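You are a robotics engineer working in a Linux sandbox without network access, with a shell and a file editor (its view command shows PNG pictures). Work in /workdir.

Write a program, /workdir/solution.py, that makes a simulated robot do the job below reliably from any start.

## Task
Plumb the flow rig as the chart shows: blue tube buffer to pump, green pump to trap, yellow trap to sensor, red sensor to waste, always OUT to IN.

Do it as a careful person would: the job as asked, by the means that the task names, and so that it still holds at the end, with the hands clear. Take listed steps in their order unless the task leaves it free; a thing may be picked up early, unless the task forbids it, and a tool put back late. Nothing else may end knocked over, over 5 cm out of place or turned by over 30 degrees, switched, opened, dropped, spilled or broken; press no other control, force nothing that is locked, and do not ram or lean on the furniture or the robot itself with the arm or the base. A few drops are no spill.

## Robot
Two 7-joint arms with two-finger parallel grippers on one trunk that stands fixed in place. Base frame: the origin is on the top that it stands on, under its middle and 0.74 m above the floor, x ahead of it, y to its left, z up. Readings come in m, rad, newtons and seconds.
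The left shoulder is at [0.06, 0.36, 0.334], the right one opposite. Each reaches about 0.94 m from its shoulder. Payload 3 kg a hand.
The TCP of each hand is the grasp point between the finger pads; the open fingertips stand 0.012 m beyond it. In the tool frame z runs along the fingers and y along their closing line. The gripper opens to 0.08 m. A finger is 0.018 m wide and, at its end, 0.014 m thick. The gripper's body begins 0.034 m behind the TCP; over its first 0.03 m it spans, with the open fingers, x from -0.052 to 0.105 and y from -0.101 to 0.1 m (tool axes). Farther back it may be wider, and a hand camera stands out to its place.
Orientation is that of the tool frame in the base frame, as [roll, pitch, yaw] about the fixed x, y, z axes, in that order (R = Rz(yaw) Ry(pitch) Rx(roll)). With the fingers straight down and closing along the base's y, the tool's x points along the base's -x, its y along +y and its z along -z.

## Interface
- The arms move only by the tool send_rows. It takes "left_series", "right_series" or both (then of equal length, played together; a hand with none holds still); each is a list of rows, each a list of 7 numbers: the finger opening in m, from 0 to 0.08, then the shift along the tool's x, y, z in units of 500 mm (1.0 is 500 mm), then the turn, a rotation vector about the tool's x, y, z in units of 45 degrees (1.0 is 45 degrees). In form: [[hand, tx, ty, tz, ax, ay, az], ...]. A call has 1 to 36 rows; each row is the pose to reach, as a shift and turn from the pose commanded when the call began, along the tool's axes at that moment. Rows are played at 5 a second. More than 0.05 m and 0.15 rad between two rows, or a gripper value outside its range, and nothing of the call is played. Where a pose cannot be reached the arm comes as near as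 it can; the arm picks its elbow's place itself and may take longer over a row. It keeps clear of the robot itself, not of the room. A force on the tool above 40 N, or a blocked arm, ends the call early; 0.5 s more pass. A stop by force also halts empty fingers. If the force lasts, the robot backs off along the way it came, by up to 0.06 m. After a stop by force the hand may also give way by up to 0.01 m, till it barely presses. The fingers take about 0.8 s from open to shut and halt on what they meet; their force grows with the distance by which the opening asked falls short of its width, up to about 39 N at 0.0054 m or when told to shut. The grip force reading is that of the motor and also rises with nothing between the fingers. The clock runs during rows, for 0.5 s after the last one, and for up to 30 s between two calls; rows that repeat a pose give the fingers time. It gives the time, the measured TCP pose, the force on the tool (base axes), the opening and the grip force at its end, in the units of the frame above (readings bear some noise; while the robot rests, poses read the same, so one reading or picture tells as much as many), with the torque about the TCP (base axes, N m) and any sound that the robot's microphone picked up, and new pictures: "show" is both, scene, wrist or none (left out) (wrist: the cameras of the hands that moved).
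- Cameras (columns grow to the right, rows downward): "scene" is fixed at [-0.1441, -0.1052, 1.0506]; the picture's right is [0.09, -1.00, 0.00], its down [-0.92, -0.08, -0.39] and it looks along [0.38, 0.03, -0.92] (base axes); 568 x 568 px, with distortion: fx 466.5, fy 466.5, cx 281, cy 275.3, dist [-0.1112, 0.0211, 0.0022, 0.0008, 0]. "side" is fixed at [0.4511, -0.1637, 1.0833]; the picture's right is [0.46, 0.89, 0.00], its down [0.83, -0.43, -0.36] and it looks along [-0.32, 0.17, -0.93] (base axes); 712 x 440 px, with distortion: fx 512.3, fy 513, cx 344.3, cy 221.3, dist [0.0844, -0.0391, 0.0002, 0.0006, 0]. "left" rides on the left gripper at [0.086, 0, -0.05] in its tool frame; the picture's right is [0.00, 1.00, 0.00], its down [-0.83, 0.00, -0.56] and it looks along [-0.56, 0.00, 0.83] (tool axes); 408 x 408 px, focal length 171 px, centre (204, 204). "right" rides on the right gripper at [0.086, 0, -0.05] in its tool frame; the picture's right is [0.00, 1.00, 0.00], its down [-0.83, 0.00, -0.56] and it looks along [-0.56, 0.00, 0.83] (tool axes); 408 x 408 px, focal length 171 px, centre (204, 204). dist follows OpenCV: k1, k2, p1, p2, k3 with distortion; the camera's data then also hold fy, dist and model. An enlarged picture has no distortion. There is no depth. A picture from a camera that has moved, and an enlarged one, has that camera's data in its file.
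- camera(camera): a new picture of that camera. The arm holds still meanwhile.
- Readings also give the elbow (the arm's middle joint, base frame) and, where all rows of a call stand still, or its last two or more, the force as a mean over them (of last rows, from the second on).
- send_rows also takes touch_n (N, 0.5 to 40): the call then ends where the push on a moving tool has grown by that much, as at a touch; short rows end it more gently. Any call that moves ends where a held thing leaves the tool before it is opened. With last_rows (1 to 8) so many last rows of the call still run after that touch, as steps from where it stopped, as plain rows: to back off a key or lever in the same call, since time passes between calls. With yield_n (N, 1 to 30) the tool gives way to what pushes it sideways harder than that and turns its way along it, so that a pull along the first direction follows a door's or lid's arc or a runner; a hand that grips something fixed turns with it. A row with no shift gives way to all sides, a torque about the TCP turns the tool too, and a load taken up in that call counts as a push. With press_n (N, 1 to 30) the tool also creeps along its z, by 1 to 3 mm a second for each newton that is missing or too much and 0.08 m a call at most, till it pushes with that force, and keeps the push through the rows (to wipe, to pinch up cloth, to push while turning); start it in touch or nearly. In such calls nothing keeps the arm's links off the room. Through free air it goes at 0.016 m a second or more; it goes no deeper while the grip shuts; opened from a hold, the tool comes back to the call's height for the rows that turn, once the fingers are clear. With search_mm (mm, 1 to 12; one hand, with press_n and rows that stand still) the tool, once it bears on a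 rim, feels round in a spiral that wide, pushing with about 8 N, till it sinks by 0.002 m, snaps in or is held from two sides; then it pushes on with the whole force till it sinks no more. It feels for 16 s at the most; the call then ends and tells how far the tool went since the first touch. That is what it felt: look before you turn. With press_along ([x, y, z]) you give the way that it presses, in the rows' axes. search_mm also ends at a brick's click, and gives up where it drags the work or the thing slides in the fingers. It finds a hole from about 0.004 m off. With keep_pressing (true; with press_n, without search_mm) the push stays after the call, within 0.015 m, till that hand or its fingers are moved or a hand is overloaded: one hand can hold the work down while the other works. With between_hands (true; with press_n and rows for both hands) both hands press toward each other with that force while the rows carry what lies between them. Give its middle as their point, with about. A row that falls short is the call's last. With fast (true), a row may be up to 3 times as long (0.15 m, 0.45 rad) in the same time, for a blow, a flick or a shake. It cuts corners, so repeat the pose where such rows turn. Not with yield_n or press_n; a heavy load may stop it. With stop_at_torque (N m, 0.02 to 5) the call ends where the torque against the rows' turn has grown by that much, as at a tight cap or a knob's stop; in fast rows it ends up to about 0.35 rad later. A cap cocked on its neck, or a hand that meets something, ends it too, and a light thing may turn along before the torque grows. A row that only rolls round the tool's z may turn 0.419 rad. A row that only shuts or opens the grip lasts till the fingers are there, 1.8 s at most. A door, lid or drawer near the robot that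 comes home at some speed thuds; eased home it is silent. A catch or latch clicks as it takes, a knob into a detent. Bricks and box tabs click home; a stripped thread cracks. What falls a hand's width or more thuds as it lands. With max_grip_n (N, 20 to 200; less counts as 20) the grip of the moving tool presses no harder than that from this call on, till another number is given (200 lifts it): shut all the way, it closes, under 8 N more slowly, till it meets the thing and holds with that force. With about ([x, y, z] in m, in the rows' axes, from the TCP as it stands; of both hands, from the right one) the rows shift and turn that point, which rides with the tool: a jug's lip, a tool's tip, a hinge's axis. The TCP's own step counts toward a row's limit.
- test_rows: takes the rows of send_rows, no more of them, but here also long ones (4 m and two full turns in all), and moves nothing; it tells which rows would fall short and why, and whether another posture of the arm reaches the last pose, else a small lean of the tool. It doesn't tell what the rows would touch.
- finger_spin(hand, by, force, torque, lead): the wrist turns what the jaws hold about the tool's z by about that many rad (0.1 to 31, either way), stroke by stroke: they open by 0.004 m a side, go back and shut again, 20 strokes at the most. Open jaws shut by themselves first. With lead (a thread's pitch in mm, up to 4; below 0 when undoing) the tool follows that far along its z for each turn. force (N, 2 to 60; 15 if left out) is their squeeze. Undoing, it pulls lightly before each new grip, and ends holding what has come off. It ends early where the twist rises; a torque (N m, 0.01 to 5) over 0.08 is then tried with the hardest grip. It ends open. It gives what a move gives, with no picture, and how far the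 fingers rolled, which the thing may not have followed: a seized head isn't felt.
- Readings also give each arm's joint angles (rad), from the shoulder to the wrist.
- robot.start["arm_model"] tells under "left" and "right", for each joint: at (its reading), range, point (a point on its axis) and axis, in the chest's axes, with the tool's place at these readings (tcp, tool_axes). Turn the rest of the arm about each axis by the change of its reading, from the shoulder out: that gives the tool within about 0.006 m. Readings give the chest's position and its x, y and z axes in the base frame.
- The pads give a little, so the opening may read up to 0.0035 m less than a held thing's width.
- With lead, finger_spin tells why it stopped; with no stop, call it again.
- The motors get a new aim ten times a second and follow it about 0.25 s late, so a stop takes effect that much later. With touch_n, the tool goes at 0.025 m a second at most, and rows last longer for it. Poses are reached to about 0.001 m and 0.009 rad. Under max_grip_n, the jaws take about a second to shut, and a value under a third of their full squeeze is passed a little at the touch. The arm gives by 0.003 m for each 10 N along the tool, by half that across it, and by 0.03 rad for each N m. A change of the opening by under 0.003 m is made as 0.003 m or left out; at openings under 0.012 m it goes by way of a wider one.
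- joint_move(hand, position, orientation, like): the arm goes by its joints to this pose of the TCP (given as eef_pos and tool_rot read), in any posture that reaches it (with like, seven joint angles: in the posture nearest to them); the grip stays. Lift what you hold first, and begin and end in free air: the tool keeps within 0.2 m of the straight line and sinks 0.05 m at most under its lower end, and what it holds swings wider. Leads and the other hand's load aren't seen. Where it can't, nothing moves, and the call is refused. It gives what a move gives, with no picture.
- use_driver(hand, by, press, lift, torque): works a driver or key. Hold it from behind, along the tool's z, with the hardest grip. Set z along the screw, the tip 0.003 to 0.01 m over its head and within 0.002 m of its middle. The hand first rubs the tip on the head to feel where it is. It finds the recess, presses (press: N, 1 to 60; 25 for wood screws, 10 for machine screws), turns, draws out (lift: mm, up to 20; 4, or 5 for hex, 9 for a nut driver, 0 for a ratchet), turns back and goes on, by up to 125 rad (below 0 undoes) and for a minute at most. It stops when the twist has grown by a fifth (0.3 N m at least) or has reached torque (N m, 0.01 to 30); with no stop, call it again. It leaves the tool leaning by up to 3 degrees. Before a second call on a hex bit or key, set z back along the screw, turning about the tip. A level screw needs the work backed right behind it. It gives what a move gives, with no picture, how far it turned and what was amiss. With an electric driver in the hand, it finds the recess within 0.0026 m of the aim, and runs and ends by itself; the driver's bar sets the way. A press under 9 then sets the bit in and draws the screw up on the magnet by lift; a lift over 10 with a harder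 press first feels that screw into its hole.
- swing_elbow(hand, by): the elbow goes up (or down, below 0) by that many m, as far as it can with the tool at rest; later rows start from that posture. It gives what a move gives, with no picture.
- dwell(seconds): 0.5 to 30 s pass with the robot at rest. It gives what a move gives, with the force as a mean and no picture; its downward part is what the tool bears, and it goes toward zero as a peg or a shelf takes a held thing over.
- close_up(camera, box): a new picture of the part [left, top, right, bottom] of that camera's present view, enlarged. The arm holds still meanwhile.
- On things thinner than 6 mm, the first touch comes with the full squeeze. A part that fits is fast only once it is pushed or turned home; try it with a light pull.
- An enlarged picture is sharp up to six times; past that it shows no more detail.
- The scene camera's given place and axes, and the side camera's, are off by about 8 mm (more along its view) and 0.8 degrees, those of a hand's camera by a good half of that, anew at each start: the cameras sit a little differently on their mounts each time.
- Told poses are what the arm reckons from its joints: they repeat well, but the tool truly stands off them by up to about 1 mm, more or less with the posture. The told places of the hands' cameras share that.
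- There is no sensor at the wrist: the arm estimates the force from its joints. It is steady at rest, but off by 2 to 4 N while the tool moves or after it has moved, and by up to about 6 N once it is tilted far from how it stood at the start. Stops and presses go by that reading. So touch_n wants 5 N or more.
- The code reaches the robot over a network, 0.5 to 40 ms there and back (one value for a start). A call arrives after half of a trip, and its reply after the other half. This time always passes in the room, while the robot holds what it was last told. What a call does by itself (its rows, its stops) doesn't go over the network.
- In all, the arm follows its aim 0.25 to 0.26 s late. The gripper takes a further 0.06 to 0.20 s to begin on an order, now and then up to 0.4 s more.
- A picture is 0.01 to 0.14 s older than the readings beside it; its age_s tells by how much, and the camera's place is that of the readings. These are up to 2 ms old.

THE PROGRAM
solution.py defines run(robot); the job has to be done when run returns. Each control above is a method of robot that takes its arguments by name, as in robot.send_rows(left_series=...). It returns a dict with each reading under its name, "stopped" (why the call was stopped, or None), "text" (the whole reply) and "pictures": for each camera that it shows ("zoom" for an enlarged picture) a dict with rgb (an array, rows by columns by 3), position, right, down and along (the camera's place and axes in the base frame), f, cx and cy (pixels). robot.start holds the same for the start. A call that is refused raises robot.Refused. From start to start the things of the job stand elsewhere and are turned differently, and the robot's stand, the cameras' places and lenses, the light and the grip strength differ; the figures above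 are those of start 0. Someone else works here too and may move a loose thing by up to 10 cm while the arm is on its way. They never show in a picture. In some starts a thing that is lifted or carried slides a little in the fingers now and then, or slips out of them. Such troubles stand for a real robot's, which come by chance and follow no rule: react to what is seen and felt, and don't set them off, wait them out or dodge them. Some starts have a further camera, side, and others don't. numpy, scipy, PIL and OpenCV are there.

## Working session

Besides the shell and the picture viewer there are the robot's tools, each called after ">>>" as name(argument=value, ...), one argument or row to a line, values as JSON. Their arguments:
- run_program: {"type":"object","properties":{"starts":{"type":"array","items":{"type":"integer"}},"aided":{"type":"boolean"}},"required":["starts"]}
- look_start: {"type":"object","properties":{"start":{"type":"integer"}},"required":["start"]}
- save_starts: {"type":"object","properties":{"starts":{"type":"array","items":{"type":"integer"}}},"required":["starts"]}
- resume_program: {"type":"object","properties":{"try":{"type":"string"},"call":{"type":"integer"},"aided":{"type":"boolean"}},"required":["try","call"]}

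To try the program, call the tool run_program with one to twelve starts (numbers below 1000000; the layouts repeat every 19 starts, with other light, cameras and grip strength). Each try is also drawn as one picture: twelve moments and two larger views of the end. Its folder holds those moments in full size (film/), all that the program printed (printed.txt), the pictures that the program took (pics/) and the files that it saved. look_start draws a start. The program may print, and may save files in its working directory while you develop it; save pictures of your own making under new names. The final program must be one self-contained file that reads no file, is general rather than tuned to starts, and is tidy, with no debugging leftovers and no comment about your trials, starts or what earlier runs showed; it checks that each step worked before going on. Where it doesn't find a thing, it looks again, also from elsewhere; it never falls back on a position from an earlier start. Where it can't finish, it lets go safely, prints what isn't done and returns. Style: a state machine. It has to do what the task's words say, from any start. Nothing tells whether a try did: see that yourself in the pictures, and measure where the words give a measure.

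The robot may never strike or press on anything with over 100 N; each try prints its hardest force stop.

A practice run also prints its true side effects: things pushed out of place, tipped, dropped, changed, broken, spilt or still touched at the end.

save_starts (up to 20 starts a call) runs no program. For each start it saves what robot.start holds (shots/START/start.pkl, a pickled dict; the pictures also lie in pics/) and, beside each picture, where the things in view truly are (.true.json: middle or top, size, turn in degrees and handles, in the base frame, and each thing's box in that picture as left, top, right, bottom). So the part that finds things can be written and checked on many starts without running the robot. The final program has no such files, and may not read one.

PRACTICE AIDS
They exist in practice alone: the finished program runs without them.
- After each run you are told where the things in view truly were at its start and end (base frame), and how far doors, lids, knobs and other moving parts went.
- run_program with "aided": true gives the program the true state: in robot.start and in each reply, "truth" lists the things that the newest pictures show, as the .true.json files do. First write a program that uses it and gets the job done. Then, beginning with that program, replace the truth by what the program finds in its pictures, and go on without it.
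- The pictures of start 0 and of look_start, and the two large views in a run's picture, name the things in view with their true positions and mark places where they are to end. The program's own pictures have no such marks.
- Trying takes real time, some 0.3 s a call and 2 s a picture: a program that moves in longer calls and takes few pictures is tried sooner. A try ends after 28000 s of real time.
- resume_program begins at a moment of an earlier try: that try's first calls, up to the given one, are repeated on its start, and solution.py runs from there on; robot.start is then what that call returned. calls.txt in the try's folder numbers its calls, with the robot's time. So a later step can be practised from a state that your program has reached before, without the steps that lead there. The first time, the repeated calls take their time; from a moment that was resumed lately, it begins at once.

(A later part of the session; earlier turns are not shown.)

```bash
cd /workdir && cat src/e_job.py; cat dev/wrap.py dev/build.sh
```

```text
# ---------------------------------------------------------------------------------------------
# The state machine
# ---------------------------------------------------------------------------------------------

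MOST_LOOKS = 16  # for one port
MOST_INSPECTIONS = 8
MOST_SETBACKS = 30
PICKING_LIMIT, PLUGGING_LIMIT = 0.125, 0.145  # how far an arm works toward its own side


@dataclass
class Effort:
    """What has been tried for the port in hand."""
    port: Port
    looks: int = 0
    presses: int = 0
    rechecked: bool = False
    stuck: set = field(default_factory=set)  # arms that found no good grip as things lie
    too_short: set = field(default_factory=set)  # arms that didn't reach the port
    bad_grips: list = field(default_factory=list)
    used_spots: list = field(default_factory=list)


class Plumber:
    """Each state is a method that returns the next state; None ends the job."""

    def __init__(self, robot):
        self.robot = robot
        readings = dict(robot.start)
        self.arms = [Arm(robot, readings, "left", 1), Arm(robot, readings, "right", -1)]
        self.arm = None  # the arm at work; the other one is parked
        self.plugged, self.given_up = set(), []
        self.effort = self.grip = self.overview = self.target = self.failed_state = None
        self.connectors, self.clouds = [], {}
        self.setbacks = self.inspections = 0
        self.verified = False

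    def run(self):
        state = self.clear_the_way
        while state is not None and self.setbacks < MOST_SETBACKS + 5:
            try:
                state = state()
            except (Setback, self.robot.Refused) as setback:
                print(f"{state.__name__}: {setback}")
                self.setbacks += 1
                self.failed_state, state = state, self.recover
        missing = [str(port) for port in PORTS if port not in self.plugged]
        print("Not done: " + "; ".join(missing) if missing else "All four tubes are plugged in.")

    # --- getting about ------------------------------------------------------------------------

    @property
    def rig(self):
        return self.arm.rig

    def other_arm(self):
        return self.arms[self.arm is self.arms[0]]

    def room(self, pose):
        """How far the hand and the connector in it would be from the rig at this pose."""
        if self.rig is None:
            return np.inf
        points = hand_points(pose, self.arm.opening)
        if self.holding() and self.grip.on_collar:
            points = np.r_[points, (pose @ self.grip.held).place([[NOSE[1], 0.0, -NOSE[2]]])]
        return self.rig.clearance(points, self.plugged)

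    def routes(self, goal):
        """Ways to the goal that pass over the tubes and clear the rig, the most direct first."""
        here = self.arm.pose
        margin = min(0.005, self.room(here), self.room(goal)) - 0.001
        for detour in (False, True):
            for height, slant in itertools.product(TRAVEL_HEIGHTS, (False, True)):
                start, end = (pose.drawn_back(rise / -pose.axes[2, 2]) if slant else
                              pose.shifted(rise * UP) for pose in (here, goal)
                              for rise in [max(height - pose.position[2], 0.0)])
                middle = Pose(np.array([0.215, -0.04 * self.arm.side, height]), tool_axes(0.0, 8.0))
                way = [here, start, *[middle] * detour, end, goal]
                legs = [(a, b) for a, b in zip(way, way[1:]) if not a.is_near(b, 0.002, 0.5)]
                if all(self.room(pose) > margin for a, b in legs for pose in a.towards(b, 0.015)):
                    yield [b for _, b in legs[:-1]] + [goal]
                    break

    def route(self, goal, *then):
        """A way to the goal that the arm can follow, also on through further poses; or None."""
        return next((way for way in self.routes(goal) if self.arm.can_reach(*way, *then)), None)

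    def travel(self, goal, step=0.04):
        """Go to the goal, or as near to it as the arm comes."""
        way = self.route(goal) or [*self.routes(goal), None][0]
        if way is None:
            raise Setback("there is no clear way")
        self.arm.move(*way, step=step)

    def first_in_reach(self, options, approach):
        """The first option with a pose that the hand gets to by way of approach(pose)."""
        failed = []
        for option in options:
            if len(failed) < 40 and not any(option.pose.is_near(pose, 0.02, 3) for pose in failed):
                if self.route(approach(option.pose), option.pose):
                    return option
                failed.append(option.pose)
        return None

    def come_up(self):
        """Bring the working hand up to its ready pose, in a posture with the elbow on top."""
        arm = self.arm
        if arm.miss(arm.ready_pose) > 0.01:
            self.travel(arm.ready_pose)
        if arm.pose.position[2] < 0.24:
            raise Setback("the hand doesn't come up")
        if arm.twisted or arm.miss(arm.ready_pose) > 0.01:
            arm.swing_to(arm.ready_pose, WORK_JOINTS)

    def put_arm_away(self):
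        if self.arm is not None:
            self.come_up()
            self.arm.swing_to(self.arm.park_pose, PARK_JOINTS)
            self.arm = None

    def take_arm(self, arm):
        if arm is not self.arm:
            self.put_arm_away()
            self.arm = arm
            arm.swing_to(arm.ready_pose, WORK_JOINTS)

    def look(self, points=None):
        """A picture from the working hand, without the connectors that are plugged in."""
        view = self.arm.look(points)
        for port in self.plugged:
            view.hide(self.rig.seat(port).rims(RELIEF[0], COLLAR[1], COLLAR[2] + 0.0015))
        return view

    def holding(self):
        return (self.grip is not None and self.arm.opening == 0.0
                and self.arm.width > self.grip.widths[0])

    def let_go(self):
        """Open the fingers a little and draw the hand back along them."""
        self.grip = None
        self.arm.set_opening(float(np.clip(self.arm.width + 0.011, 0.018, 0.08)))
        self.arm.move(self.arm.pose.drawn_back(0.024), step=0.012)

    def put_down(self):
        """Set what the hand holds on whatever lies below it."""
        if self.holding():
            self.arm.feel_to(self.arm.pose.at_height(0.017))
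        self.let_go()

    def can_plug(self, arm):
        return (arm.side * self.rig.mouth(self.effort.port)[1] < PLUGGING_LIMIT
                and arm.name not in self.effort.too_short)

    # --- getting ready ------------------------------------------------------------------------

    def clear_the_way(self):
        """Park both hands high above the far side of the table."""
        for arm in sorted(self.arms, key=lambda arm: arm.side * arm.pose.position[1]):
            x, y, z = arm.pose.position
            arm.opening = 0.08
            arm.move(Pose(np.array([min(x, 0.54), y, max(z, 0.42)]), tool_axes()), arm.park_pose)
            arm.swing_to(arm.park_pose, PARK_JOINTS)
        return self.find_the_rig

    def find_the_rig(self):
        """With each hand: find the rig, then calibrate the camera on its ports."""
        for arm in self.arms:
            for y, tilt in ((0.0, 12.0), (-0.08, 5.0), (0.05, 20.0)):
                if arm.rig is None:
                    self.take_arm(arm)
                    self.come_up()
                    arm.move(Pose(np.array([0.23, y * arm.side, 0.24]), tool_axes(0.0, tilt)))
                    self.calibrate_arm(arm, find_rig(arm.look()))
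            if arm.rig is None:
                print(f"The {arm.name} camera doesn't find the rig.")
                return self.finish
        return self.choose_port

    def calibrate_arm(self, arm, rough):
        if rough is None:
            return
        arm.rig, views, side, result = rough, [], arm.side, None
        try:
            for y, z, yaw, tilt, roll in ((0.03, 0.11, -30, 10, 0), (-0.04, 0.11, 25, 10, 0),
                                          (-0.14, 0.11, 0, 20, 0), (-0.10, 0.16, 0, -10, 15)):
                self.travel(Pose(rough.to_base([-0.065, y * side, z]),
                                 tool_axes(rough.yaw + yaw * side, tilt, roll * side)))
                field_of_view = CAMERA_PLACE + around(UP, 0.82) @ CAMERA_AXES
                views.append(arm.look(arm.pose.place(field_of_view)))
            result = calibrate(views, rough)
        finally:
            arm.mount, arm.rig = result or (np.zeros(6), None)

    # --- finding a connector ------------------------------------------------------------------

    def choose_port(self):
        """Take the tubes in their order; a port that was given up gets a second turn at the end."""
        waiting = [port for port in PORTS
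                   if port not in self.plugged and self.given_up.count(port) < 2]
        doubtful = any(arm.heard_pop for arm in self.arms) or not (waiting or self.verified)
        if doubtful and self.inspections < MOST_INSPECTIONS:
            return self.inspect
        if not waiting:
            return self.finish
        self.effort = Effort(min(waiting, key=self.given_up.count))
        return self.seek

    def lag(self, end, ends):
        """How far this end of the tube lies from the side that belongs to the port in hand.

        Each end goes to the port on its own side, so that the tube doesn't get twisted."""
        port = self.effort.port
        side = np.sign(self.rig.port_y(port) - self.rig.port_y(port.partner)) * self.rig.axes[:, 1]
        return max(other.centre @ side for other in ends) - end.centre @ side

    def seek(self):
        """Look over the whole table for a loose end of the right colour, and choose an arm."""
        effort, arm = self.effort, self.arm
        if effort.looks >= MOST_LOOKS:
            self.given_up.append(effort.port)
            return self.choose_port
        arm.opening = 0.08
        if arm.twisted:
            self.come_up()
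        y = (0.0, -0.1, 0.04)[effort.looks // 2 % 3] * arm.side
        self.travel(Pose(np.array([self.rig.origin[0] - 0.02, y, 0.24]), tool_axes(0.0, -20.0)))
        self.overview = self.look()
        loose = [port for port in (effort.port, effort.port.partner) if port not in self.plugged]
        ends = spot_connectors([self.overview], effort.port.colour, self.rig, (-0.4, 0.4),
                               (COLLAR[2],), 0.3)[:len(loose)]
        ends = [end for end in ends if end.quality > ends[0].quality - 0.25]
        if not ends:
            self.target = self.rig.to_base([-0.1, (0.0, 0.17, -0.17)[effort.looks % 3], 0.0])
            return self.survey
        if effort.looks == 0 and effort.port.partner not in self.given_up:
            # The farther port comes first: then the leading end tows the other one behind it.
            middle = np.mean([end.centre[1] for end in ends])
            effort.port = max(loose, key=lambda port: abs(self.rig.mouth(port)[1] - middle))
        ends = sorted(ends, key=lambda end: self.lag(end, ends))
        end = ends[effort.looks // 4 % len(ends)]
        close = [one.centre for one in ends if np.linalg.norm(one.centre - end.centre) < 0.1]
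        self.target = np.mean(close, axis=0)
        self.take_arm(min(self.arms, key=lambda arm: self.arm_cost(arm, end.centre[1])))
        return self.survey

    def arm_cost(self, arm, y):
        """Arms work best on the side away from them; the one that can plug is preferred."""
        return (10.0 * (arm.name in self.effort.stuck) + 5.0 * (arm.side * y > PICKING_LIMIT)
                + 2.0 * (not self.can_plug(arm)) + 0.5 * (arm is not self.arm)
                + 8.0 * max(arm.side * y, arm.side * self.rig.mouth(self.effort.port)[1], 0.03))

    def survey(self):
        """Measure the connectors and the tubes about the target from three sides."""
        effort, side, views = self.effort, self.arm.side, []
        effort.looks += 1
        self.arm.opening = 0.08
        x, y = self.rig.origin[0], -side * np.clip(-side * self.target[1], 0.0, 0.12)
        for place, tilt in (([x - 0.02, y, 0.18], -20.0),
                            ([x - 0.075, y + 0.08 * side, 0.16], -6.0),
                            ([x - 0.075, y - 0.08 * side, 0.16], -6.0)):
            self.travel(Pose(np.array(place), tool_axes(0.0, tilt)))
            views.append(self.look(around(self.target - [0.02, 0.0, 0.0], 0.11)))
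        self.connectors = measure_connectors(views, effort.port.colour, self.rig, self.target)
        self.clouds = {colour: np.r_[tube_points(views, colour, self.rig),
                                     nose_points(views, colour, self.rig, self.target)]
                       for colour in PAINTS}
        for port, connector in itertools.product((effort.port, effort.port.partner),
                                                 self.connectors):
            depth, beside = self.depth_in(port, connector)
            if beside < 0.003 and depth > NOSE[1] - NOSE[0] - 0.0015:
                self.plugged.add(port)
                return self.choose_port
        return self.choose_grip if self.connectors else self.seek

    def depth_in(self, port, connector):
        """How deep the nose's tip is in the port, and how far from the port's axis."""
        depth, side, height = (connector.at(NOSE[1]) - self.rig.mouth(port)) @ self.rig.axes
        return depth, np.hypot(side, height)

    def choose_grip(self):
        """Take the cheapest grip that the arm reaches; if none is good, let the other arm try."""
        effort, colour, grips = self.effort, self.effort.port.colour, []
        others = np.concatenate([cloud for name, cloud in self.clouds.items() if name != colour])
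        for connector in self.connectors:
            lag = self.lag(connector, self.connectors)
            for grip in possible_grips(connector, effort.port, self.clouds[colour], others,
                                       self.rig, self.plugged):
                grip.cost += min(100.0 * lag, 3.0)
                grip.cost += 1.5 * (grip.fit_to_plug and not self.can_plug(self.arm))
                for bad in effort.bad_grips:
                    grip.cost += 2.0 * np.exp(-np.linalg.norm(grip.pose.position - bad) / 0.01)
                grips.append(grip)
        limit = np.inf if self.other_arm().name in effort.stuck else 7.0
        grips = sorted((grip for grip in grips if grip.cost < limit), key=lambda grip: grip.cost)
        self.arm.opening = 0.025
        self.grip = self.first_in_reach(grips, lambda pose: pose.drawn_back(HOVER))
        if self.grip is not None:
            return self.hover
        effort.stuck = {self.arm.name}
        return self.seek

    # --- taking it ----------------------------------------------------------------------------

    def hover(self):
        """Stand over the connector and check that it still lies there."""
        grip, effort = self.grip, self.effort
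        above = grip.pose.drawn_back(HOVER)
        self.arm.opening = grip.opening
< truncated lines 309-328 >
...ing(0.0)
        if short > 0.0025 or not self.holding() or arm.width > grip.widths[1]:
            effort.bad_grips.append(grip.pose.position)
            grip.fit_to_plug = False
        if not self.holding() or arm.width > grip.widths[1]:
            self.let_go()
            return self.seek
        effort.stuck = set()
        grip.held = arm.pose.inverse() @ grip.pose @ grip.held
        grip.held.position[1] = 0.0
        depth, beside = self.depth_in(effort.port, grip.connector)
        if depth > 0.0 and beside < 0.005 and grip.fit_to_plug:
            return self.press
        arm.move(arm.pose.drawn_back(0.024), step=0.012)
        return self.carry if grip.fit_to_plug and self.can_plug(arm) else self.lay_out

    def free_space(self, place):
        """How far the other tubes are from a place on the table, as the overview showed them."""
        span = np.arange(-0.04, 0.041, 0.002)
        points = place + grid(span, span, [-0.004])[:, :, 0]
        taken = self.overview.sample(self.overview.covered(self.effort.port.colour), points) > 0.4
        distance = np.linalg.norm((points - place) * [1.2, 1.0, 0.0], axis=2)
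        return distance[taken].min() if taken.any() else 0.04

    def laying_places(self):
        """Poses in which the hand could set its connector down for a better grip, best first."""
        grip, arm, effort = self.grip, self.arm, self.effort
        plugger = arm if self.can_plug(arm) else self.other_arm()
        tether = self.rig.mouth(effort.port.partner)
        best_y = 0.8 * grip.connector.centre[1] + 0.2 * self.rig.mouth(effort.port)[1]
        places = []
        for depth, y in itertools.product((0.05, 0.065, 0.085, 0.11, 0.14),
                                          np.arange(-0.18, 0.181, 0.015)):
            place = np.array([self.rig.to_base([-depth, y, 0.0])[0], y, COLLAR[2]])
            if effort.port.partner in self.plugged and np.linalg.norm(place - tether) > 0.21:
                continue
            cost = 30 * depth + 6 * abs(y - best_y) + 100 * max(0.035 - self.free_space(place), 0)
            cost += 40 * (max(plugger.side * y - 0.04, 0.0) + max(arm.side * y - 0.06, 0.0))
            cost += sum(np.exp(-np.linalg.norm(place - used) / 0.02) for used in effort.used_spots)
            places.append((cost, place))
        options = []
        for (cost, place), heading, pitch in itertools.product(
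                sorted(places, key=lambda place: place[0])[:40], range(-180, 180, 15), (0, 12)):
            pose = Pose(place, attitude(self.rig.yaw + heading, pitch)) @ grip.held.inverse()
            pose = pose.at_height(max(pose.position[2] + pitch / 4000, lowest_height(pose.axes)))
            if (strain(pose) < 2.5 and pose.place(HAND_BODY)[:, 2].min() > 0.012
                    and self.room(pose) > 0.005):
                total = cost + abs(heading) / 25 + pitch / 30 + strain(pose)
                options.append(Grip(Connector(place, self.rig.inward), grip.spot, pose, 0.0,
                                    grip.held, total))
        return sorted(options, key=lambda option: option.cost)

    def lay_out(self):
        """Lay the connector in a free place before the rig, pointing at it, for a better grip."""
        arm, effort = self.arm, self.effort
        chosen = self.first_in_reach(self.laying_places(), lambda pose: pose.shifted(0.025 * UP))
        if chosen is None:
            effort.bad_grips.append(self.grip.pose.position)
            effort.stuck = {arm.name}
            self.put_down()
            return self.seek
        self.target = chosen.connector.centre
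        effort.used_spots.append(self.target)
        self.travel(chosen.pose.shifted(0.025 * UP), step=0.025)
        if not self.holding():
            raise Setback("the connector slipped out")
        arm.feel_to(chosen.pose)
        carry_on = self.grip.on_collar and self.can_plug(arm) and effort.looks < MOST_LOOKS
        self.let_go()
        return self.survey if carry_on and not arm.twisted else self.seek

    # --- plugging it --------------------------------------------------------------------------

    def plug_pose(self, gap, roll):
        """The hand's pose that holds the nose that gap before the port.

        The nose points up a little, as the push bends the wrist the other way. A second push with
        the same grip aims higher, in case the connector has sagged in the fingers."""
        tip = self.rig.mouth(self.effort.port) - gap * self.rig.inward
        aimed = Pose(tip + 0.003 * (self.effort.presses % 2) * UP, attitude(self.rig.yaw, 2, roll))
        return aimed.shifted(-NOSE[1] * aimed.axes[:, 0]) @ self.grip.held.inverse()

    def carry(self):
        """Bring the connector before its port and check that it is the right one."""
        arm, effort = self.arm, self.effort
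        for roll in arm.side * np.array([0, 8, -8, 15, -15, 22, -22]):
            before, home = self.plug_pose(0.012, roll), self.plug_pose(-0.011, roll)
            way = (self.rig.clearance(home.place(HAND_BODY), self.plugged) > 0.002
                   and self.route(before, home))
            if way:
                break
        else:
            effort.too_short = {arm.name} if self.can_plug(self.other_arm()) else set()
            return self.lay_out
        arm.move(*way, step=0.025)
        if not self.holding():
            raise Setback("the connector slipped out")
        if arm.miss(before) > 0.006:
            raise Setback("the hand doesn't get to the port")
        held = arm.pose @ self.grip.held
        view = arm.look(around(held.position, 0.014, 0.014))
        span = np.linspace(-0.004, 0.004, 9)
        face = held.place(grid([COLLAR[0]], span, span)[0])
        if view.sample(view.paints[effort.port.colour], face).mean() < 0.15:
            return self.lay_out
        arm.move(self.plug_pose(0.004, roll), step=0.005)
        return self.press

    def press(self):
        """Press the connector in, feeling for the hole and if need be rocking it, till it snaps."""
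        arm, effort, inward = self.arm, self.effort, self.rig.inward
        snapped = arm.push([arm.pose] * 3, inward, search_mm=5)
        if not snapped and self.holding():
            mouth = Pose(self.rig.mouth(effort.port), self.rig.axes)
            hand = mouth.inverse() @ arm.pose
            turns = [(0, 0)] * 3 + [(0, 2), (0, 4), (0, 6), (0, 8), (0, 8), (3, 6), (3, 3), (0, 3),
                                    (-3, 3), (-3, 0), (0, -2), (0, -4), (0, -4), (0, -1)]
            snapped = arm.push([mouth @ Pose(np.zeros(3), attitude(*turn)) @ hand for turn in turns],
                               inward)
        if snapped:
            self.plugged.add(effort.port)
            self.verified = False
            self.let_go()
            return self.choose_port
        effort.presses += 1
        arm.move(arm.pose.shifted(-0.02 * inward), step=0.005)
        if not self.holding():
            raise Setback("the connector slipped out")
        return self.carry if effort.presses % 2 else self.lay_out

    # --- checking and ending ------------------------------------------------------------------

    def inspect(self):
        """Look at every port; those whose collar doesn't meet the panel are to be done again."""
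        self.inspections += 1
        for arm in self.arms:
            arm.heard_pop = False
        arm, unseen = self.arm, set(self.plugged)
        arm.opening = 0.08
        if arm.twisted:
            self.come_up()
        for y in -arm.side * np.array([0.17, 0.0, -0.17, 0.1, -0.1]):
            seats = {port: self.rig.seat(port) for port in unseen
                     if abs(self.rig.port_y(port) - y) < 0.13}
            if not seats:
                continue
            place = self.rig.to_base([-0.05, y, 0.15])
            place[1] = arm.side * np.clip(arm.side * place[1], -0.18, 0.08)
            self.travel(Pose(place, tool_axes(self.rig.yaw, -5.0)))
            view = arm.look(np.concatenate([around(seat.centre, 0.03) for seat in seats.values()]))
            for port, seat in seats.items():
                seen = fit_connector([view], port.colour, seat, (0.004, 0.001, 0.0001, 2, 1))
                if seen.quality > 0.6 and (seat.centre - seen.centre) @ self.rig.inward < 0.0025:
                    unseen.discard(port)
        self.plugged -= unseen
        self.verified = True
        return self.choose_port

    def recover(self):
        """After a setback: put down what is held, get the hand clear and look afresh."""
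        arm = self.arm
        if arm is None:
            return self.clear_the_way if self.setbacks < MOST_SETBACKS else None
        if self.holding() and self.failed_state in (self.take, self.carry, self.press):
            return self.lay_out
        if self.failed_state != self.recover and arm.opening < 0.08:
            self.put_down()
        else:
            self.grip = None
            arm.set_opening(max(arm.opening, 0.025))
            shifts = ([0.0, 0.0, 0.03], [0.0, -0.04 * np.sign(arm.pose.position[1]), 0.0],
                      [0.02, 0.0, 0.02], [-0.02, 0.0, 0.02])
            goal = arm.pose.shifted(shifts[self.setbacks % len(shifts)])
            if self.room(goal) > min(0.005, self.room(arm.pose)):
                arm.move(goal, step=0.015)
        if self.setbacks >= MOST_SETBACKS:
            return self.finish
        if any(arm.rig is None for arm in self.arms):
            return self.find_the_rig
        return self.seek if self.effort and self.effort.port not in self.plugged else self.choose_port

    def finish(self):
        self.put_arm_away()
        return None


def run(robot):
    Plumber(robot).run()


# ======================= development logging (not part of the final program) =======================
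import pickle as _pk, time as _tm, traceback as _tb
np.set_printoptions(precision=4, suppress=True, linewidth=200)
_LOG = {'views': [], 'events': []}
_F = open('dev.txt', 'w')
def _say(*a):
    print(*a, file=_F, flush=True)
_PL = [None]; _LIMIT = 800
class _Spy:
    def __init__(s, r): s._r = r; s.start = r.start; s.Refused = r.Refused; s.truth = None; s.n = 0
    def __getattr__(s, k):
        f = getattr(s._r, k)
        def g(**kw):
            r = f(**kw); s.n += 1
            if r.get('time_s', 0) > _LIMIT: raise RuntimeError('dev time limit')
            s.t = r.get('time_s', 0)
            if r.get('truth'): s.truth = r['truth']
            if k in ('camera', 'close_up'):
                s.pic = list(r['pictures'].values())[0]
            elif k == 'test_rows':
                if 'fall short' in r['text']: _say('      test no:', r['text'][28:130])
            else:
                h = kw.get('hand') or ('left' if 'left_series' in kw else 'right')
                ex = [l for l in r['text'].split('\n') if not l.startswith(("left_", "right_", "chest", "time_s", "head")) and "joints allow" not in l]
                R = Rotation.from_euler('xyz', r[h + '_tool_rot']).as_matrix() @ np.diag([-1., 1, -1])
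                e = Rotation.from_matrix(R).as_euler('ZYX', degrees=True) * [1, -1, 1]
                _say(f"    #{s.n} {r['time_s']} {k[:4]} {h[0]} {[a for a in kw if a.endswith('_n')] or ''} p", np.array(r[h + '_eef_pos']), np.round(e, 1), 'F', r[h + '_contact_force'], 'w', r[h + '_width'], 'q', np.round(r[h + '_joint angles'], 1), 'ey', r[h + '_elbow'][1], ' | '.join(ex)[:330])
            return r
        return g
_look = Arm.look
def _look2(self, points=None):
    v = _look(self, points); pl = _PL[0]
    ok, jpg = cv2.imencode('.png', np.ascontiguousarray(self.robot.pic['rgb'][..., ::-1]))
    g = pl.grip
    _LOG['views'].append(dict({k: x for k, x in self.robot.pic.items() if k != 'rgb'}, png=jpg, n=self.robot.n, cam=self.name, state=pl._state, pos=self.pose.position, axes=self.pose.axes, mount=self.mount, white=self.white, rig=None if self.rig is None else self.rig.pose, truth=self.robot.truth, colour=pl.effort and pl.effort.port.colour, port=pl.effort and PORTS.index(pl.effort.port), held=g and (g.held.position.copy(), g.held.axes), plugged=[PORTS.index(p) for p in pl.plugged], target=pl.target))
    _say(f'    #{self.robot.n} view {len(_LOG["views"]) - 1}')
    return v
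Arm.look = _look2
_fit = fit_connector
def fit_connector(views, colour, guess, spread, rounds=2):
    c = _fit(views, colour, guess, spread, rounds)
    if len(views) == 1: _say('      fit', colour, np.round((c.centre - guess.centre) * 1000, 1), round(heading_of(c.axis) - heading_of(guess.axis), 1), round(c.quality, 2))
    return c
def _wrap_state(name):
    f = getattr(Plumber, name)
    def g(self):
        self._state = name; t = _tm.process_time()
        _say(name.upper(), self.effort and self.effort.port, self.arm and self.arm.name)
        n0 = self.robot.n
        try: r = f(self)
        except (Setback, self.robot.Refused) as e: _say('  SETBACK', e); raise
        finally: _LOG['events'].append((name, self.effort and PORTS.index(self.effort.port), n0))
        if name == 'find_the_rig':
            for a in self.arms: _say('  rig', a.rig and a.rig.pose, a.mount)
        if name == 'seek': _say('  target', self.target)
        if name == 'survey':
            for c in self.connectors: _say('  conn', c.centre, round(heading_of(c.axis)), round(pitch_of(c.axis)), round(c.quality, 2))
            for t_ in self.robot.truth or []:
                if t_['name'] == self.effort.port.colour + ' connector': _say('  true', t_['centre'], wrap(t_['yaw'] + 90), t_['tilt'] - 90)
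        if name == 'choose_grip' and r.__name__ == 'hover':
            q = self.grip; e = Rotation.from_matrix(q.pose.axes @ np.diag([-1., 1, -1])).as_euler('ZYX', degrees=True) * [1, -1, 1]
            _say('  grip', q.pose.position, np.round(e), 'spot', round(q.spot, 3), 'open', round(q.opening, 3), 'cost', round(q.cost, 2), 'plug' if q.fit_to_plug else '')
        if _tm.process_time() - t > 2: _say('  cpu', round(_tm.process_time() - t, 1))
        return r
    g.__name__ = name
    setattr(Plumber, name, g)
for _n in 'clear_the_way find_the_rig choose_port seek survey choose_grip hover take lay_out regrip carry align press inspect recover finish'.split():
    if hasattr(Plumber, _n): _wrap_state(_n)
def run(robot):
    pl = _PL[0] = Plumber(_Spy(robot))
    try:
        pl.run()
    except Exception:
        _say(_tb.format_exc()); print(_tb.format_exc()[-500:] if 'dev time' not in _tb.format_exc() else 'DEV LIMIT')
    ev = _LOG['events']
    print(' '.join(f"{k}:" + ''.join({'seek': 's', 'survey': 'v', 'take': 't', 'lay_out': 'L', 'regrip': 'r', 'press': 'P', 'recover': '!', 'inspect': 'I'}.get(n, '') for n, p, _ in ev if p == k) for k in range(8)))
    _pk.dump(_LOG, open('log.pkl', 'wb'))
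cd /workdir
cat src/a_model.py src/b_see.py src/c_plan.py src/d_move.py src/e_job.py > dev/clean.py
if [ "$1" = final ]; then cp dev/clean.py solution.py; else cat dev/clean.py dev/wrap.py > solution.py; fi
python3 -m py_compile solution.py && wc -l solution.py
```

```bash
cd /workdir && sed -n 300,332p src/e_job.py; ls runs; ls runs/015_start3; cat dev/sh.py; cat dev/vw.py; cat dev/ld.py
```

```text
        return self.seek

    # --- taking it ----------------------------------------------------------------------------

    def hover(self):
        """Stand over the connector and check that it still lies there."""
        grip, effort = self.grip, self.effort
        above = grip.pose.drawn_back(HOVER)
        self.arm.opening = grip.opening
        self.travel(above)
        if self.arm.miss(above) > 0.008:
            effort.bad_grips.append(grip.pose.position)
            raise Setback("the hand doesn't get over the connector")
        view = self.look(around(grip.connector.centre, 0.03, 0.01))
        seen = fit_connector([view], effort.port.colour, grip.connector,
                             (0.004, 0.004, 0.0003, 8, 1))
        moved = seen.quality < 0.6 or np.linalg.norm(seen.centre - grip.connector.centre) > 0.003
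        if moved and view.shows(grip.connector.centre, 5) and not effort.rechecked:
            effort.rechecked, self.grip = True, None
            return self.seek
        effort.rechecked = False
        return self.take

    def take(self):
        """Feel down to the connector, shut the fingers and judge by their width what they hold."""
        grip, arm, effort = self.grip, self.arm, self.effort
        short = arm.feel_to(grip.pose)
        if short < 0.006:
            arm.set_opening(0.0)
        if short > 0.0025 or not self.holding() or arm.width > grip.widths[1]:
            effort.bad_grips.append(grip.pose.position)
            grip.fit_to_plug = False
        if not self.holding() or arm.width > grip.widths[1]:
002_start0
003_start0
004_start0
005_start0
006_start0
007_start0
009_start0
010_start0
011_start0
012_start10
012_start11
012_start14
012_start15
012_start2
012_start3
012_start6
012_start9
013_start0
013_start2
013_start3
013_start6
014_start0
015_start0
015_start3
016_start3
calls.txt
dev.txt
film
film.png
log.pkl
pics
printed.txt
solution.py
import sys,re
f=f'runs/{sys.argv[1]}/dev.txt'; a=int(sys.argv[2]); b=int(sys.argv[3]); mode=sys.argv[4] if len(sys.argv)>4 else ''
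n=0;st=''
for l in open(f):
    l=l.rstrip(); m=re.match(r'\s+#(\d+)',l)
    if m: n=int(m[1])
    if l and not l.startswith(" "): st=l.split()[0]
    if not a<=n<=b: continue
    if 'cpu' in l or l.startswith(('CHOOSE_','HOVER','SURVEY')): continue
    if m and 'view' in l and st not in('CARRY','ALIGN','SEEK','HOVER'): continue
    if m and 'view' not in l and st in('SEEK','SURVEY','INSPECT','FIND_THE_RIG') and 'short' not in l and 'stopped' not in l and 'heard' not in l and 'f' not in mode: continue
    if 'test no' in l and 't' not in mode: continue
    l=re.sub(r' +',' ',l).replace('hand out of reach, approached as far as the arm can','SHORT').replace('the commanded pose is now the measured one','').replace(' tube in','').replace("(the readings are from after the stop)",'').replace('send ','').replace("['touch_n']",'T').replace("['press_n']",'P').replace('tool went since the first touch','went')
    l=re.sub(r'(stops so far|hardest press)[^|]*','',l); l=re.sub(r' ey \S+','',l); l=l if 'q' in mode else re.sub(r' q \[[^]]*\]','',l)
    print(l[:250])
import sys,pickle,cv2,numpy as np
sys.path.insert(0,'dev')
from mont import mont
L=pickle.load(open(f'runs/{sys.argv[1]}/log.pkl','rb'))['views']
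size,cols=int(sys.argv[2]),int(sys.argv[3])
sel=[]
for a in sys.argv[4:]:
    if a.isdigit(): sel.append(int(a))
    elif ':' in a and a[0].isdigit(): sel+=list(range(*[int(x) for x in a.split(':')]))
    else:
        st,*r=a.split(':'); r=[int(x) for x in r]
        sel+=[i for i,v in enumerate(L) if v['state']==st][slice(*r) if r else slice(None)]
ims=[]
for i in sel:
    v=L[i]; im=cv2.imdecode(v['png'],1)[::-1,::-1].copy()
    cv2.putText(im,f"{i} #{v['n']} {v['state']} {v['cam'][0]} p{v['port']}",(4,20),0,0.7,(0,0,255),2); ims.append(im)
mont(ims,'v/a.png',size,cols)
import sys,pickle,time,glob; sys.path.insert(0,'dev')
exec(open('src/a_model.py').read()+open('src/b_see.py').read()+open('src/c_plan.py').read()+open('src/d_move.py').read())
from mont import mont
np.set_printoptions(precision=1,suppress=True,linewidth=190)
def load(run): return pickle.load(open(f'runs/{run}/log.pkl','rb'))['views']
def mk(v,mount=None):
    return View(dict(v,rgb=cv2.imdecode(v['png'],1)[...,::-1]),v['axes'],v['mount'] if mount is None else mount,v['white'])
def true_conns(v,colour=None):
    out=[]
    for t in v['truth'] or []:
        if t['name']==(colour or v['colour'])+' connector':
            out.append(Connector(np.array(t['centre']),attitude(t['yaw']+90,t['tilt']-90)[:,0]))
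    return out
def bgr(V): return (V.rgb[...,::-1]*255).clip(0,255).astype(np.uint8).copy()
def draw(im,V,c,col):
    px=grid(np.arange(408.),np.arange(408.)).reshape(-1,2)
    m=(outline_distance(V,c,px)<0).reshape(408,408).T.astype(np.uint8)
    cv2.drawContours(im,cv2.findContours(m,cv2.RETR_LIST,cv2.CHAIN_APPROX_NONE)[0],-1,col,1)
```

View /workdir/start0/pics/000_scene.png

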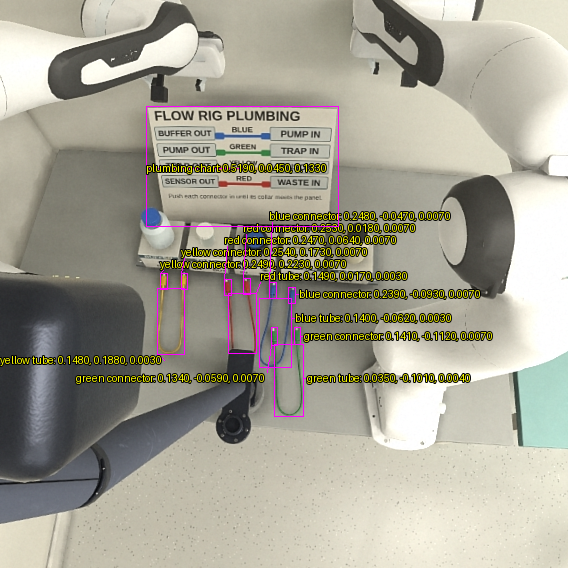

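```bash
cd /workdir && cat runs/015_start3/printed.txt; python3 dev/sh.py 015_start3 0 260 | cut -c1-220
```

```text
lay_out: stopped in row 2 (right hand): the arm was blocked (arm near the robot's body); the commanded pose is now the measured one
recover: stopped in row 2 (right hand): the arm was blocked (arm near the robot's body); the commanded pose is now the measured one
DEV LIMIT
0:svtL!!svtLsvtLsvtLsvtLsvtLsvtLsvtLsvtLsvtLsvtLsvtLsvtLsvsvtsvs 1:svtP 2:svtPPLsvtP 3:svtLsvtP 4: 5:svsvtLsvsvtLsvtLvtP 6: 7:
CLEAR_THE_WAY None None
 #1 2.6 r p [ 0.5197 -0.2202 0.5498] [-0.1 0.1 -0.1] F [1.4, 1.2, 1.3] w 0.0799
 #2 4.1 join r p [ 0.52 -0.2202 0.5504] [-0.1 0.1 -0.1] F [1.2, 0.2, -0.5] w 0.0799
 #3 6.7 l p [0.5199 0.2201 0.5497] [-0. -0.1 0. ] F [0.8, 0.8, 0.4] w 0.0799
 #4 8.9 join l p [0.5199 0.2207 0.5503] [ 0.1 -0.1 0.1] F [-0.1, -0.6, 1.7] w 0.0799
FIND_THE_RIG None None
 rig [ 0.2794 0.0506 -0. 0.0164] [ 0.003 0.0012 -0.01 0.0041 -0.0036 -0.0017]
 rig [ 0.2804 0.0505 -0.0001 -0.0895] [-0.0018 0.0059 -0.0052 0.004 0.0084 0.008 ]
SEEK blue BUFFER OUT right
 #40 view 10
 target [ 0.2354 -0.0536 0.0064]
 conn [ 0.2262 -0.0301 0.0065] 23 0 0.94
 conn [ 0.2453 -0.0764 0.0065] 23 0 0.92
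 true [0.225, -0.03, 0.007] 23.0 0
 true [0.244, -0.076, 0.007] 23.0 0
 grip [ 0.2197 -0.0328 0.0155] [23. 26. 0.] spot -0.007 open 0.021 cost 0.05 plug
 #52 55.0 r p [ 0.2037 -0.0396 0.0505] [22.8 25.8 -0.2] F [1.7, 1.9, 0.2] w 0.0204
 #53 view 14
 fit blue [0.6 1.3 0. ] -0.2 0.86
TAKE blue BUFFER OUT right
 #54 57.4 r T p [ 0.2196 -0.0331 0.016 ] [22.5 26.1 0.4] F [1.1, 0.1, -0.3] w 0.0204
 #55 58.5 r p [ 0.2196 -0.0331 0.016 ] [22.5 26.1 0.4] F [1.0, 0.0, -0.4] w 0.0116
 #56 59.9 r p [ 0.2102 -0.0374 0.0373] [22.5 26.1 0.4] F [0.3, 0.6, -1.1] w 0.0116
CARRY blue BUFFER OUT right
LAY_OUT blue BUFFER OUT right
 #73 63.8 r p [0.2228 0.0302 0.0407] [-0.1 26. 0.4] F [-0.2, 0.3, -0.7] w 0.0116
 #74 65.2 r T p [0.2235 0.03 0.0266] [-0.1 26. 0.4] F [-0.7, 1.0, -0.4] w 0.0116 | stopped in row 5 (right hand): the arm was blocked (arm near the robot's body); 
 #75 66.3 r p [0.2235 0.03 0.0266] [-0.1 26. 0.4] F [-0.8, 1.0, -0.3] w 0.0225 
 #76 67.1 r p [0.2234 0.0302 0.0266] [-0.1 26. 0.4] F [1.0, 2.2, 0.1] w 0.0225 | stopped in row 2 (right hand): the arm was blocked (arm near the robot's body); 
 SETBACK stopped in row 2 (right hand): the arm was blocked (arm near the robot's body); 
RECOVER blue BUFFER OUT right
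 #77 68.2 r p [0.2234 0.0301 0.0266] [-0.1 26. 0.4] F [1.1, 2.3, 0.0] w 0.0336 
 #78 69.1 r p [0.2227 0.0298 0.0285] [-0.1 26.1 0.4] F [0.8, 1.7, 0.0] w 0.0336 | stopped in row 2 (right hand): the arm was blocked (arm near the robot's body); 
 SETBACK stopped in row 2 (right hand): the arm was blocked (arm near the robot's body); 
RECOVER blue BUFFER OUT right
 #79 70.0 r p [0.2226 0.0297 0.0285] [-0.1 26. 0.4] F [0.7, 1.9, -0.1] w 0.0336 
 #80 71.4 r p [0.2424 0.0299 0.0483] [-0.1 26. 0.4] F [-0.3, 0.9, -1.2] w 0.0336 
SEEK blue BUFFER OUT right
 #86 view 15
 target [0.2332 0.0322 0.0064]
 conn [0.2331 0.0329 0.0065] 22 0 0.92
 conn [ 0.256 -0.0787 0.0065] 5 0 0.92
 true [0.232, 0.033, 0.007] 22.0 0
 true [0.255, -0.078, 0.007] 6.0 0
 grip [0.2266 0.0303 0.0155] [22. 26. -0.] spot -0.007 open 0.021 cost 0.05 plug
 #98 88.9 r p [0.2113 0.024 0.0524] [22. 26. -0.2] F [1.2, 0.5, 0.8] w 0.0213 
 #99 view 19
 fit blue [-0.4 0.8 -0. ] 0.2 0.85
TAKE blue BUFFER OUT right
 #100 91.6 r T p [0.2265 0.0295 0.0153] [22.5 26.1 -0.3] F [1.9, -0.8, -0.2] w 0.0213 
 #101 92.7 r p [0.2264 0.0295 0.0153] [22.5 26.1 -0.3] F [2.1, -1.1, -0.2] w 0.0115 
 #102 94.0 r p [0.2171 0.0256 0.0369] [22.5 26.1 -0.3] F [-0.6, 1.4, -1.2] w 0.0115 
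CARRY blue BUFFER OUT right
LAY_OUT blue BUFFER OUT right
 #119 97.5 r p [0.2225 0.0901 0.0405] [ 0.4 26. -0.5] F [0.3, 0.8, -0.7] w 0.0115 
 #120 99.2 r T p [0.2228 0.0902 0.0161] [ 0.2 26. 0. ] F [-0.2, -0.7, 0.6] w 0.0115 
 #121 100.4 r p [0.2228 0.0902 0.0161] [ 0.2 26. 0. ] F [-0.3, -0.8, 0.6] w 0.0225 
 #122 101.7 r p [0.2129 0.09 0.037 ] [ 0.2 26. 0. ] F [0.4, 1.4, 1.8] w 0.0225 
SEEK blue BUFFER OUT right
 #128 view 20
 target [0.2297 0.0898 0.0064]
 conn [0.2296 0.0898 0.0065] 33 0 0.9
 true [0.229, 0.09, 0.007] 33.0 0
 true [0.25, -0.098, 0.007] -16.0 0
 grip [0.2207 0.0841 0.0157] [33. 30. 0.] spot -0.011 open 0.021 cost 0.46 plug
 #140 118.3 r p [0.2038 0.0725 0.0503] [32.5 29.9 -0.1] F [0.4, 1.7, -0.8] w 0.021 
 #141 view 24
 fit blue [-0. 1.1 -0. ] -0.1 0.84
TAKE blue BUFFER OUT right
 #142 121.0 r T p [0.221 0.0852 0.0157] [32.9 29.9 -0.2] F [0.1, -0.4, -1.1] w 0.021 
 #143 122.3 r p [0.221 0.0852 0.0157] [32.9 29.9 -0.2] F [0.1, -0.4, -1.1] w 0.0113 
 #144 123.8 r p [0.2106 0.0783 0.0362] [32.9 29.9 -0.2] F [1.4, 1.3, -1.0] w 0.0113 
CARRY blue BUFFER OUT right
LAY_OUT blue BUFFER OUT right
 #161 127.9 r p [0.2208 0.1205 0.0411] [ 0.3 29.9 -0. ] F [-0.4, 1.2, 1.2] w 0.0113 
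 #162 130.1 r T p [0.2209 0.1199 0.0158] [ 0.3 29.9 -0. ] F [0.0, 1.2, 0.8] w 0.0113 | stopped in row 7 (right hand): the force on the tool changed by as much as was asked; the commanded pose now lies on the row's line, 
 #163 131.2 r p [0.2209 0.1199 0.0158] [ 0.3 29.9 -0. ] F [0.4, 1.1, -0.7] w 0.0224 
 #164 132.8 r p [0.209 0.1197 0.0362] [ 0.3 29.9 -0. ] F [1.1, 0.2, 0.0] w 0.0224 
SEEK blue BUFFER OUT right
 #170 view 25
 target [0.2309 0.1198 0.0064]
 conn [0.23 0.12 0.0065] 35 0 0.89
 true [0.229, 0.12, 0.007] 35.0 0
 true [0.243, -0.1, 0.007] -30.0 0
 grip [0.2243 0.116 0.0155] [25. 26. -0.] spot -0.007 open 0.024 cost 0.3 plug
 #182 148.9 r p [0.2087 0.1085 0.0522] [25.1 25.9 -0.2] F [-0.4, 1.6, -0.2] w 0.0239 
 #183 view 29
 fit blue [-0.6 0.6 -0. ] 0.1 0.86
TAKE blue BUFFER OUT right
 #184 151.6 r T p [0.2244 0.1156 0.0155] [25.1 25.9 -0.2] F [0.9, 1.3, 0.1] w 0.0239 
 #185 152.9 r p [0.2245 0.1156 0.0155] [25.1 26. -0.2] F [1.1, 1.3, -0.2] w 0.0116 
 #186 154.5 r p [0.2148 0.1107 0.0363] [25.1 26. -0.2] F [0.7, 0.5, -0.5] w 0.0116 
CARRY blue BUFFER OUT right
LAY_OUT blue BUFFER OUT right
 #203 157.9 r p [0.2241 0.0604 0.0409] [-0.1 26. -0.1] F [2.2, 1.0, -0.8] w 0.0116 
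 #204 160.0 r T p [0.2234 0.061 0.0155] [-0.1 26. -0.1] F [0.2, 3.0, 2.8] w 0.0116 | stopped in row 7 (right hand): the force on the tool changed by as much as was asked; the commanded pose now lies on the row's line, as
 #205 161.2 r p [0.2234 0.061 0.0155] [-0.1 26. -0.1] F [0.3, 2.7, 2.7] w 0.0225 
 #206 162.7 r p [0.2132 0.0614 0.0367] [-0.1 26. -0.1] F [0.8, 1.1, -2.7] w 0.0225 
SEEK blue BUFFER OUT right
 #212 view 30
 target [ 0.245 -0.0998 0.0064]
 conn [ 0.2438 -0.0992 0.0065] -32 0 0.91
 true [0.237, 0.062, 0.007] 11.0 0
 true [0.243, -0.099, 0.007] -32.0 0
 grip [ 0.2349 -0.0936 0.0157] [-22. 30. 0.] spot -0.011 open 0.024 cost 0.45 plug
 #224 180.6 r p [ 0.2172 -0.086 0.0508] [-22.3 29.8 0. ] F [1.9, -1.1, -0.3] w 0.0244 
 #225 view 34
 fit blue [0.7 0.3 0. ] -0.5 0.85
TAKE blue BUFFER OUT right
 #226 183.6 r T p [ 0.2341 -0.094 0.0155] [-22.3 30. -0. ] F [2.0, 2.9, 1.5] w 0.0244 | stopped in row 10 (right hand): the force on the tool changed by as much as was asked; the commanded pose now lies on the row's line
 #227 185.0 r p [ 0.2341 -0.094 0.0156] [-22.3 30. -0. ] F [1.8, 2.9, 0.7] w 0.0116 
 #228 186.5 r p [ 0.223 -0.0894 0.0357] [-22.3 30. -0. ] F [0.2, 2.1, -2.2] w 0.0116 
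CARRY blue BUFFER OUT right
LAY_OUT blue BUFFER OUT right
 #245 189.9 r p [ 0.2192 -0.0298 0.0409] [-0.1 30. -0.2] F [2.1, 2.5, -0.5] w 0.0116 
 #246 191.9 r T p [ 0.2193 -0.0301 0.0183] [-0.1 29.9 -0.2] F [0.8, 1.5, -0.9] w 0.0116 | stopped in row 7 (right hand): the force on the tool changed by as much as was asked; the commanded pose now lies on the row's lin
 #247 193.0 r p [ 0.2194 -0.0301 0.0183] [-0.1 29.9 -0.2] F [0.3, 1.5, -1.2] w 0.0225 
 #248 194.4 r p [ 0.2077 -0.0299 0.039 ] [-0.1 29.9 -0.2] F [1.8, 1.2, -2.7] w 0.0225 
SEEK blue BUFFER OUT right
 #254 view 35
 target [0.2289 0.0106 0.0064]
```

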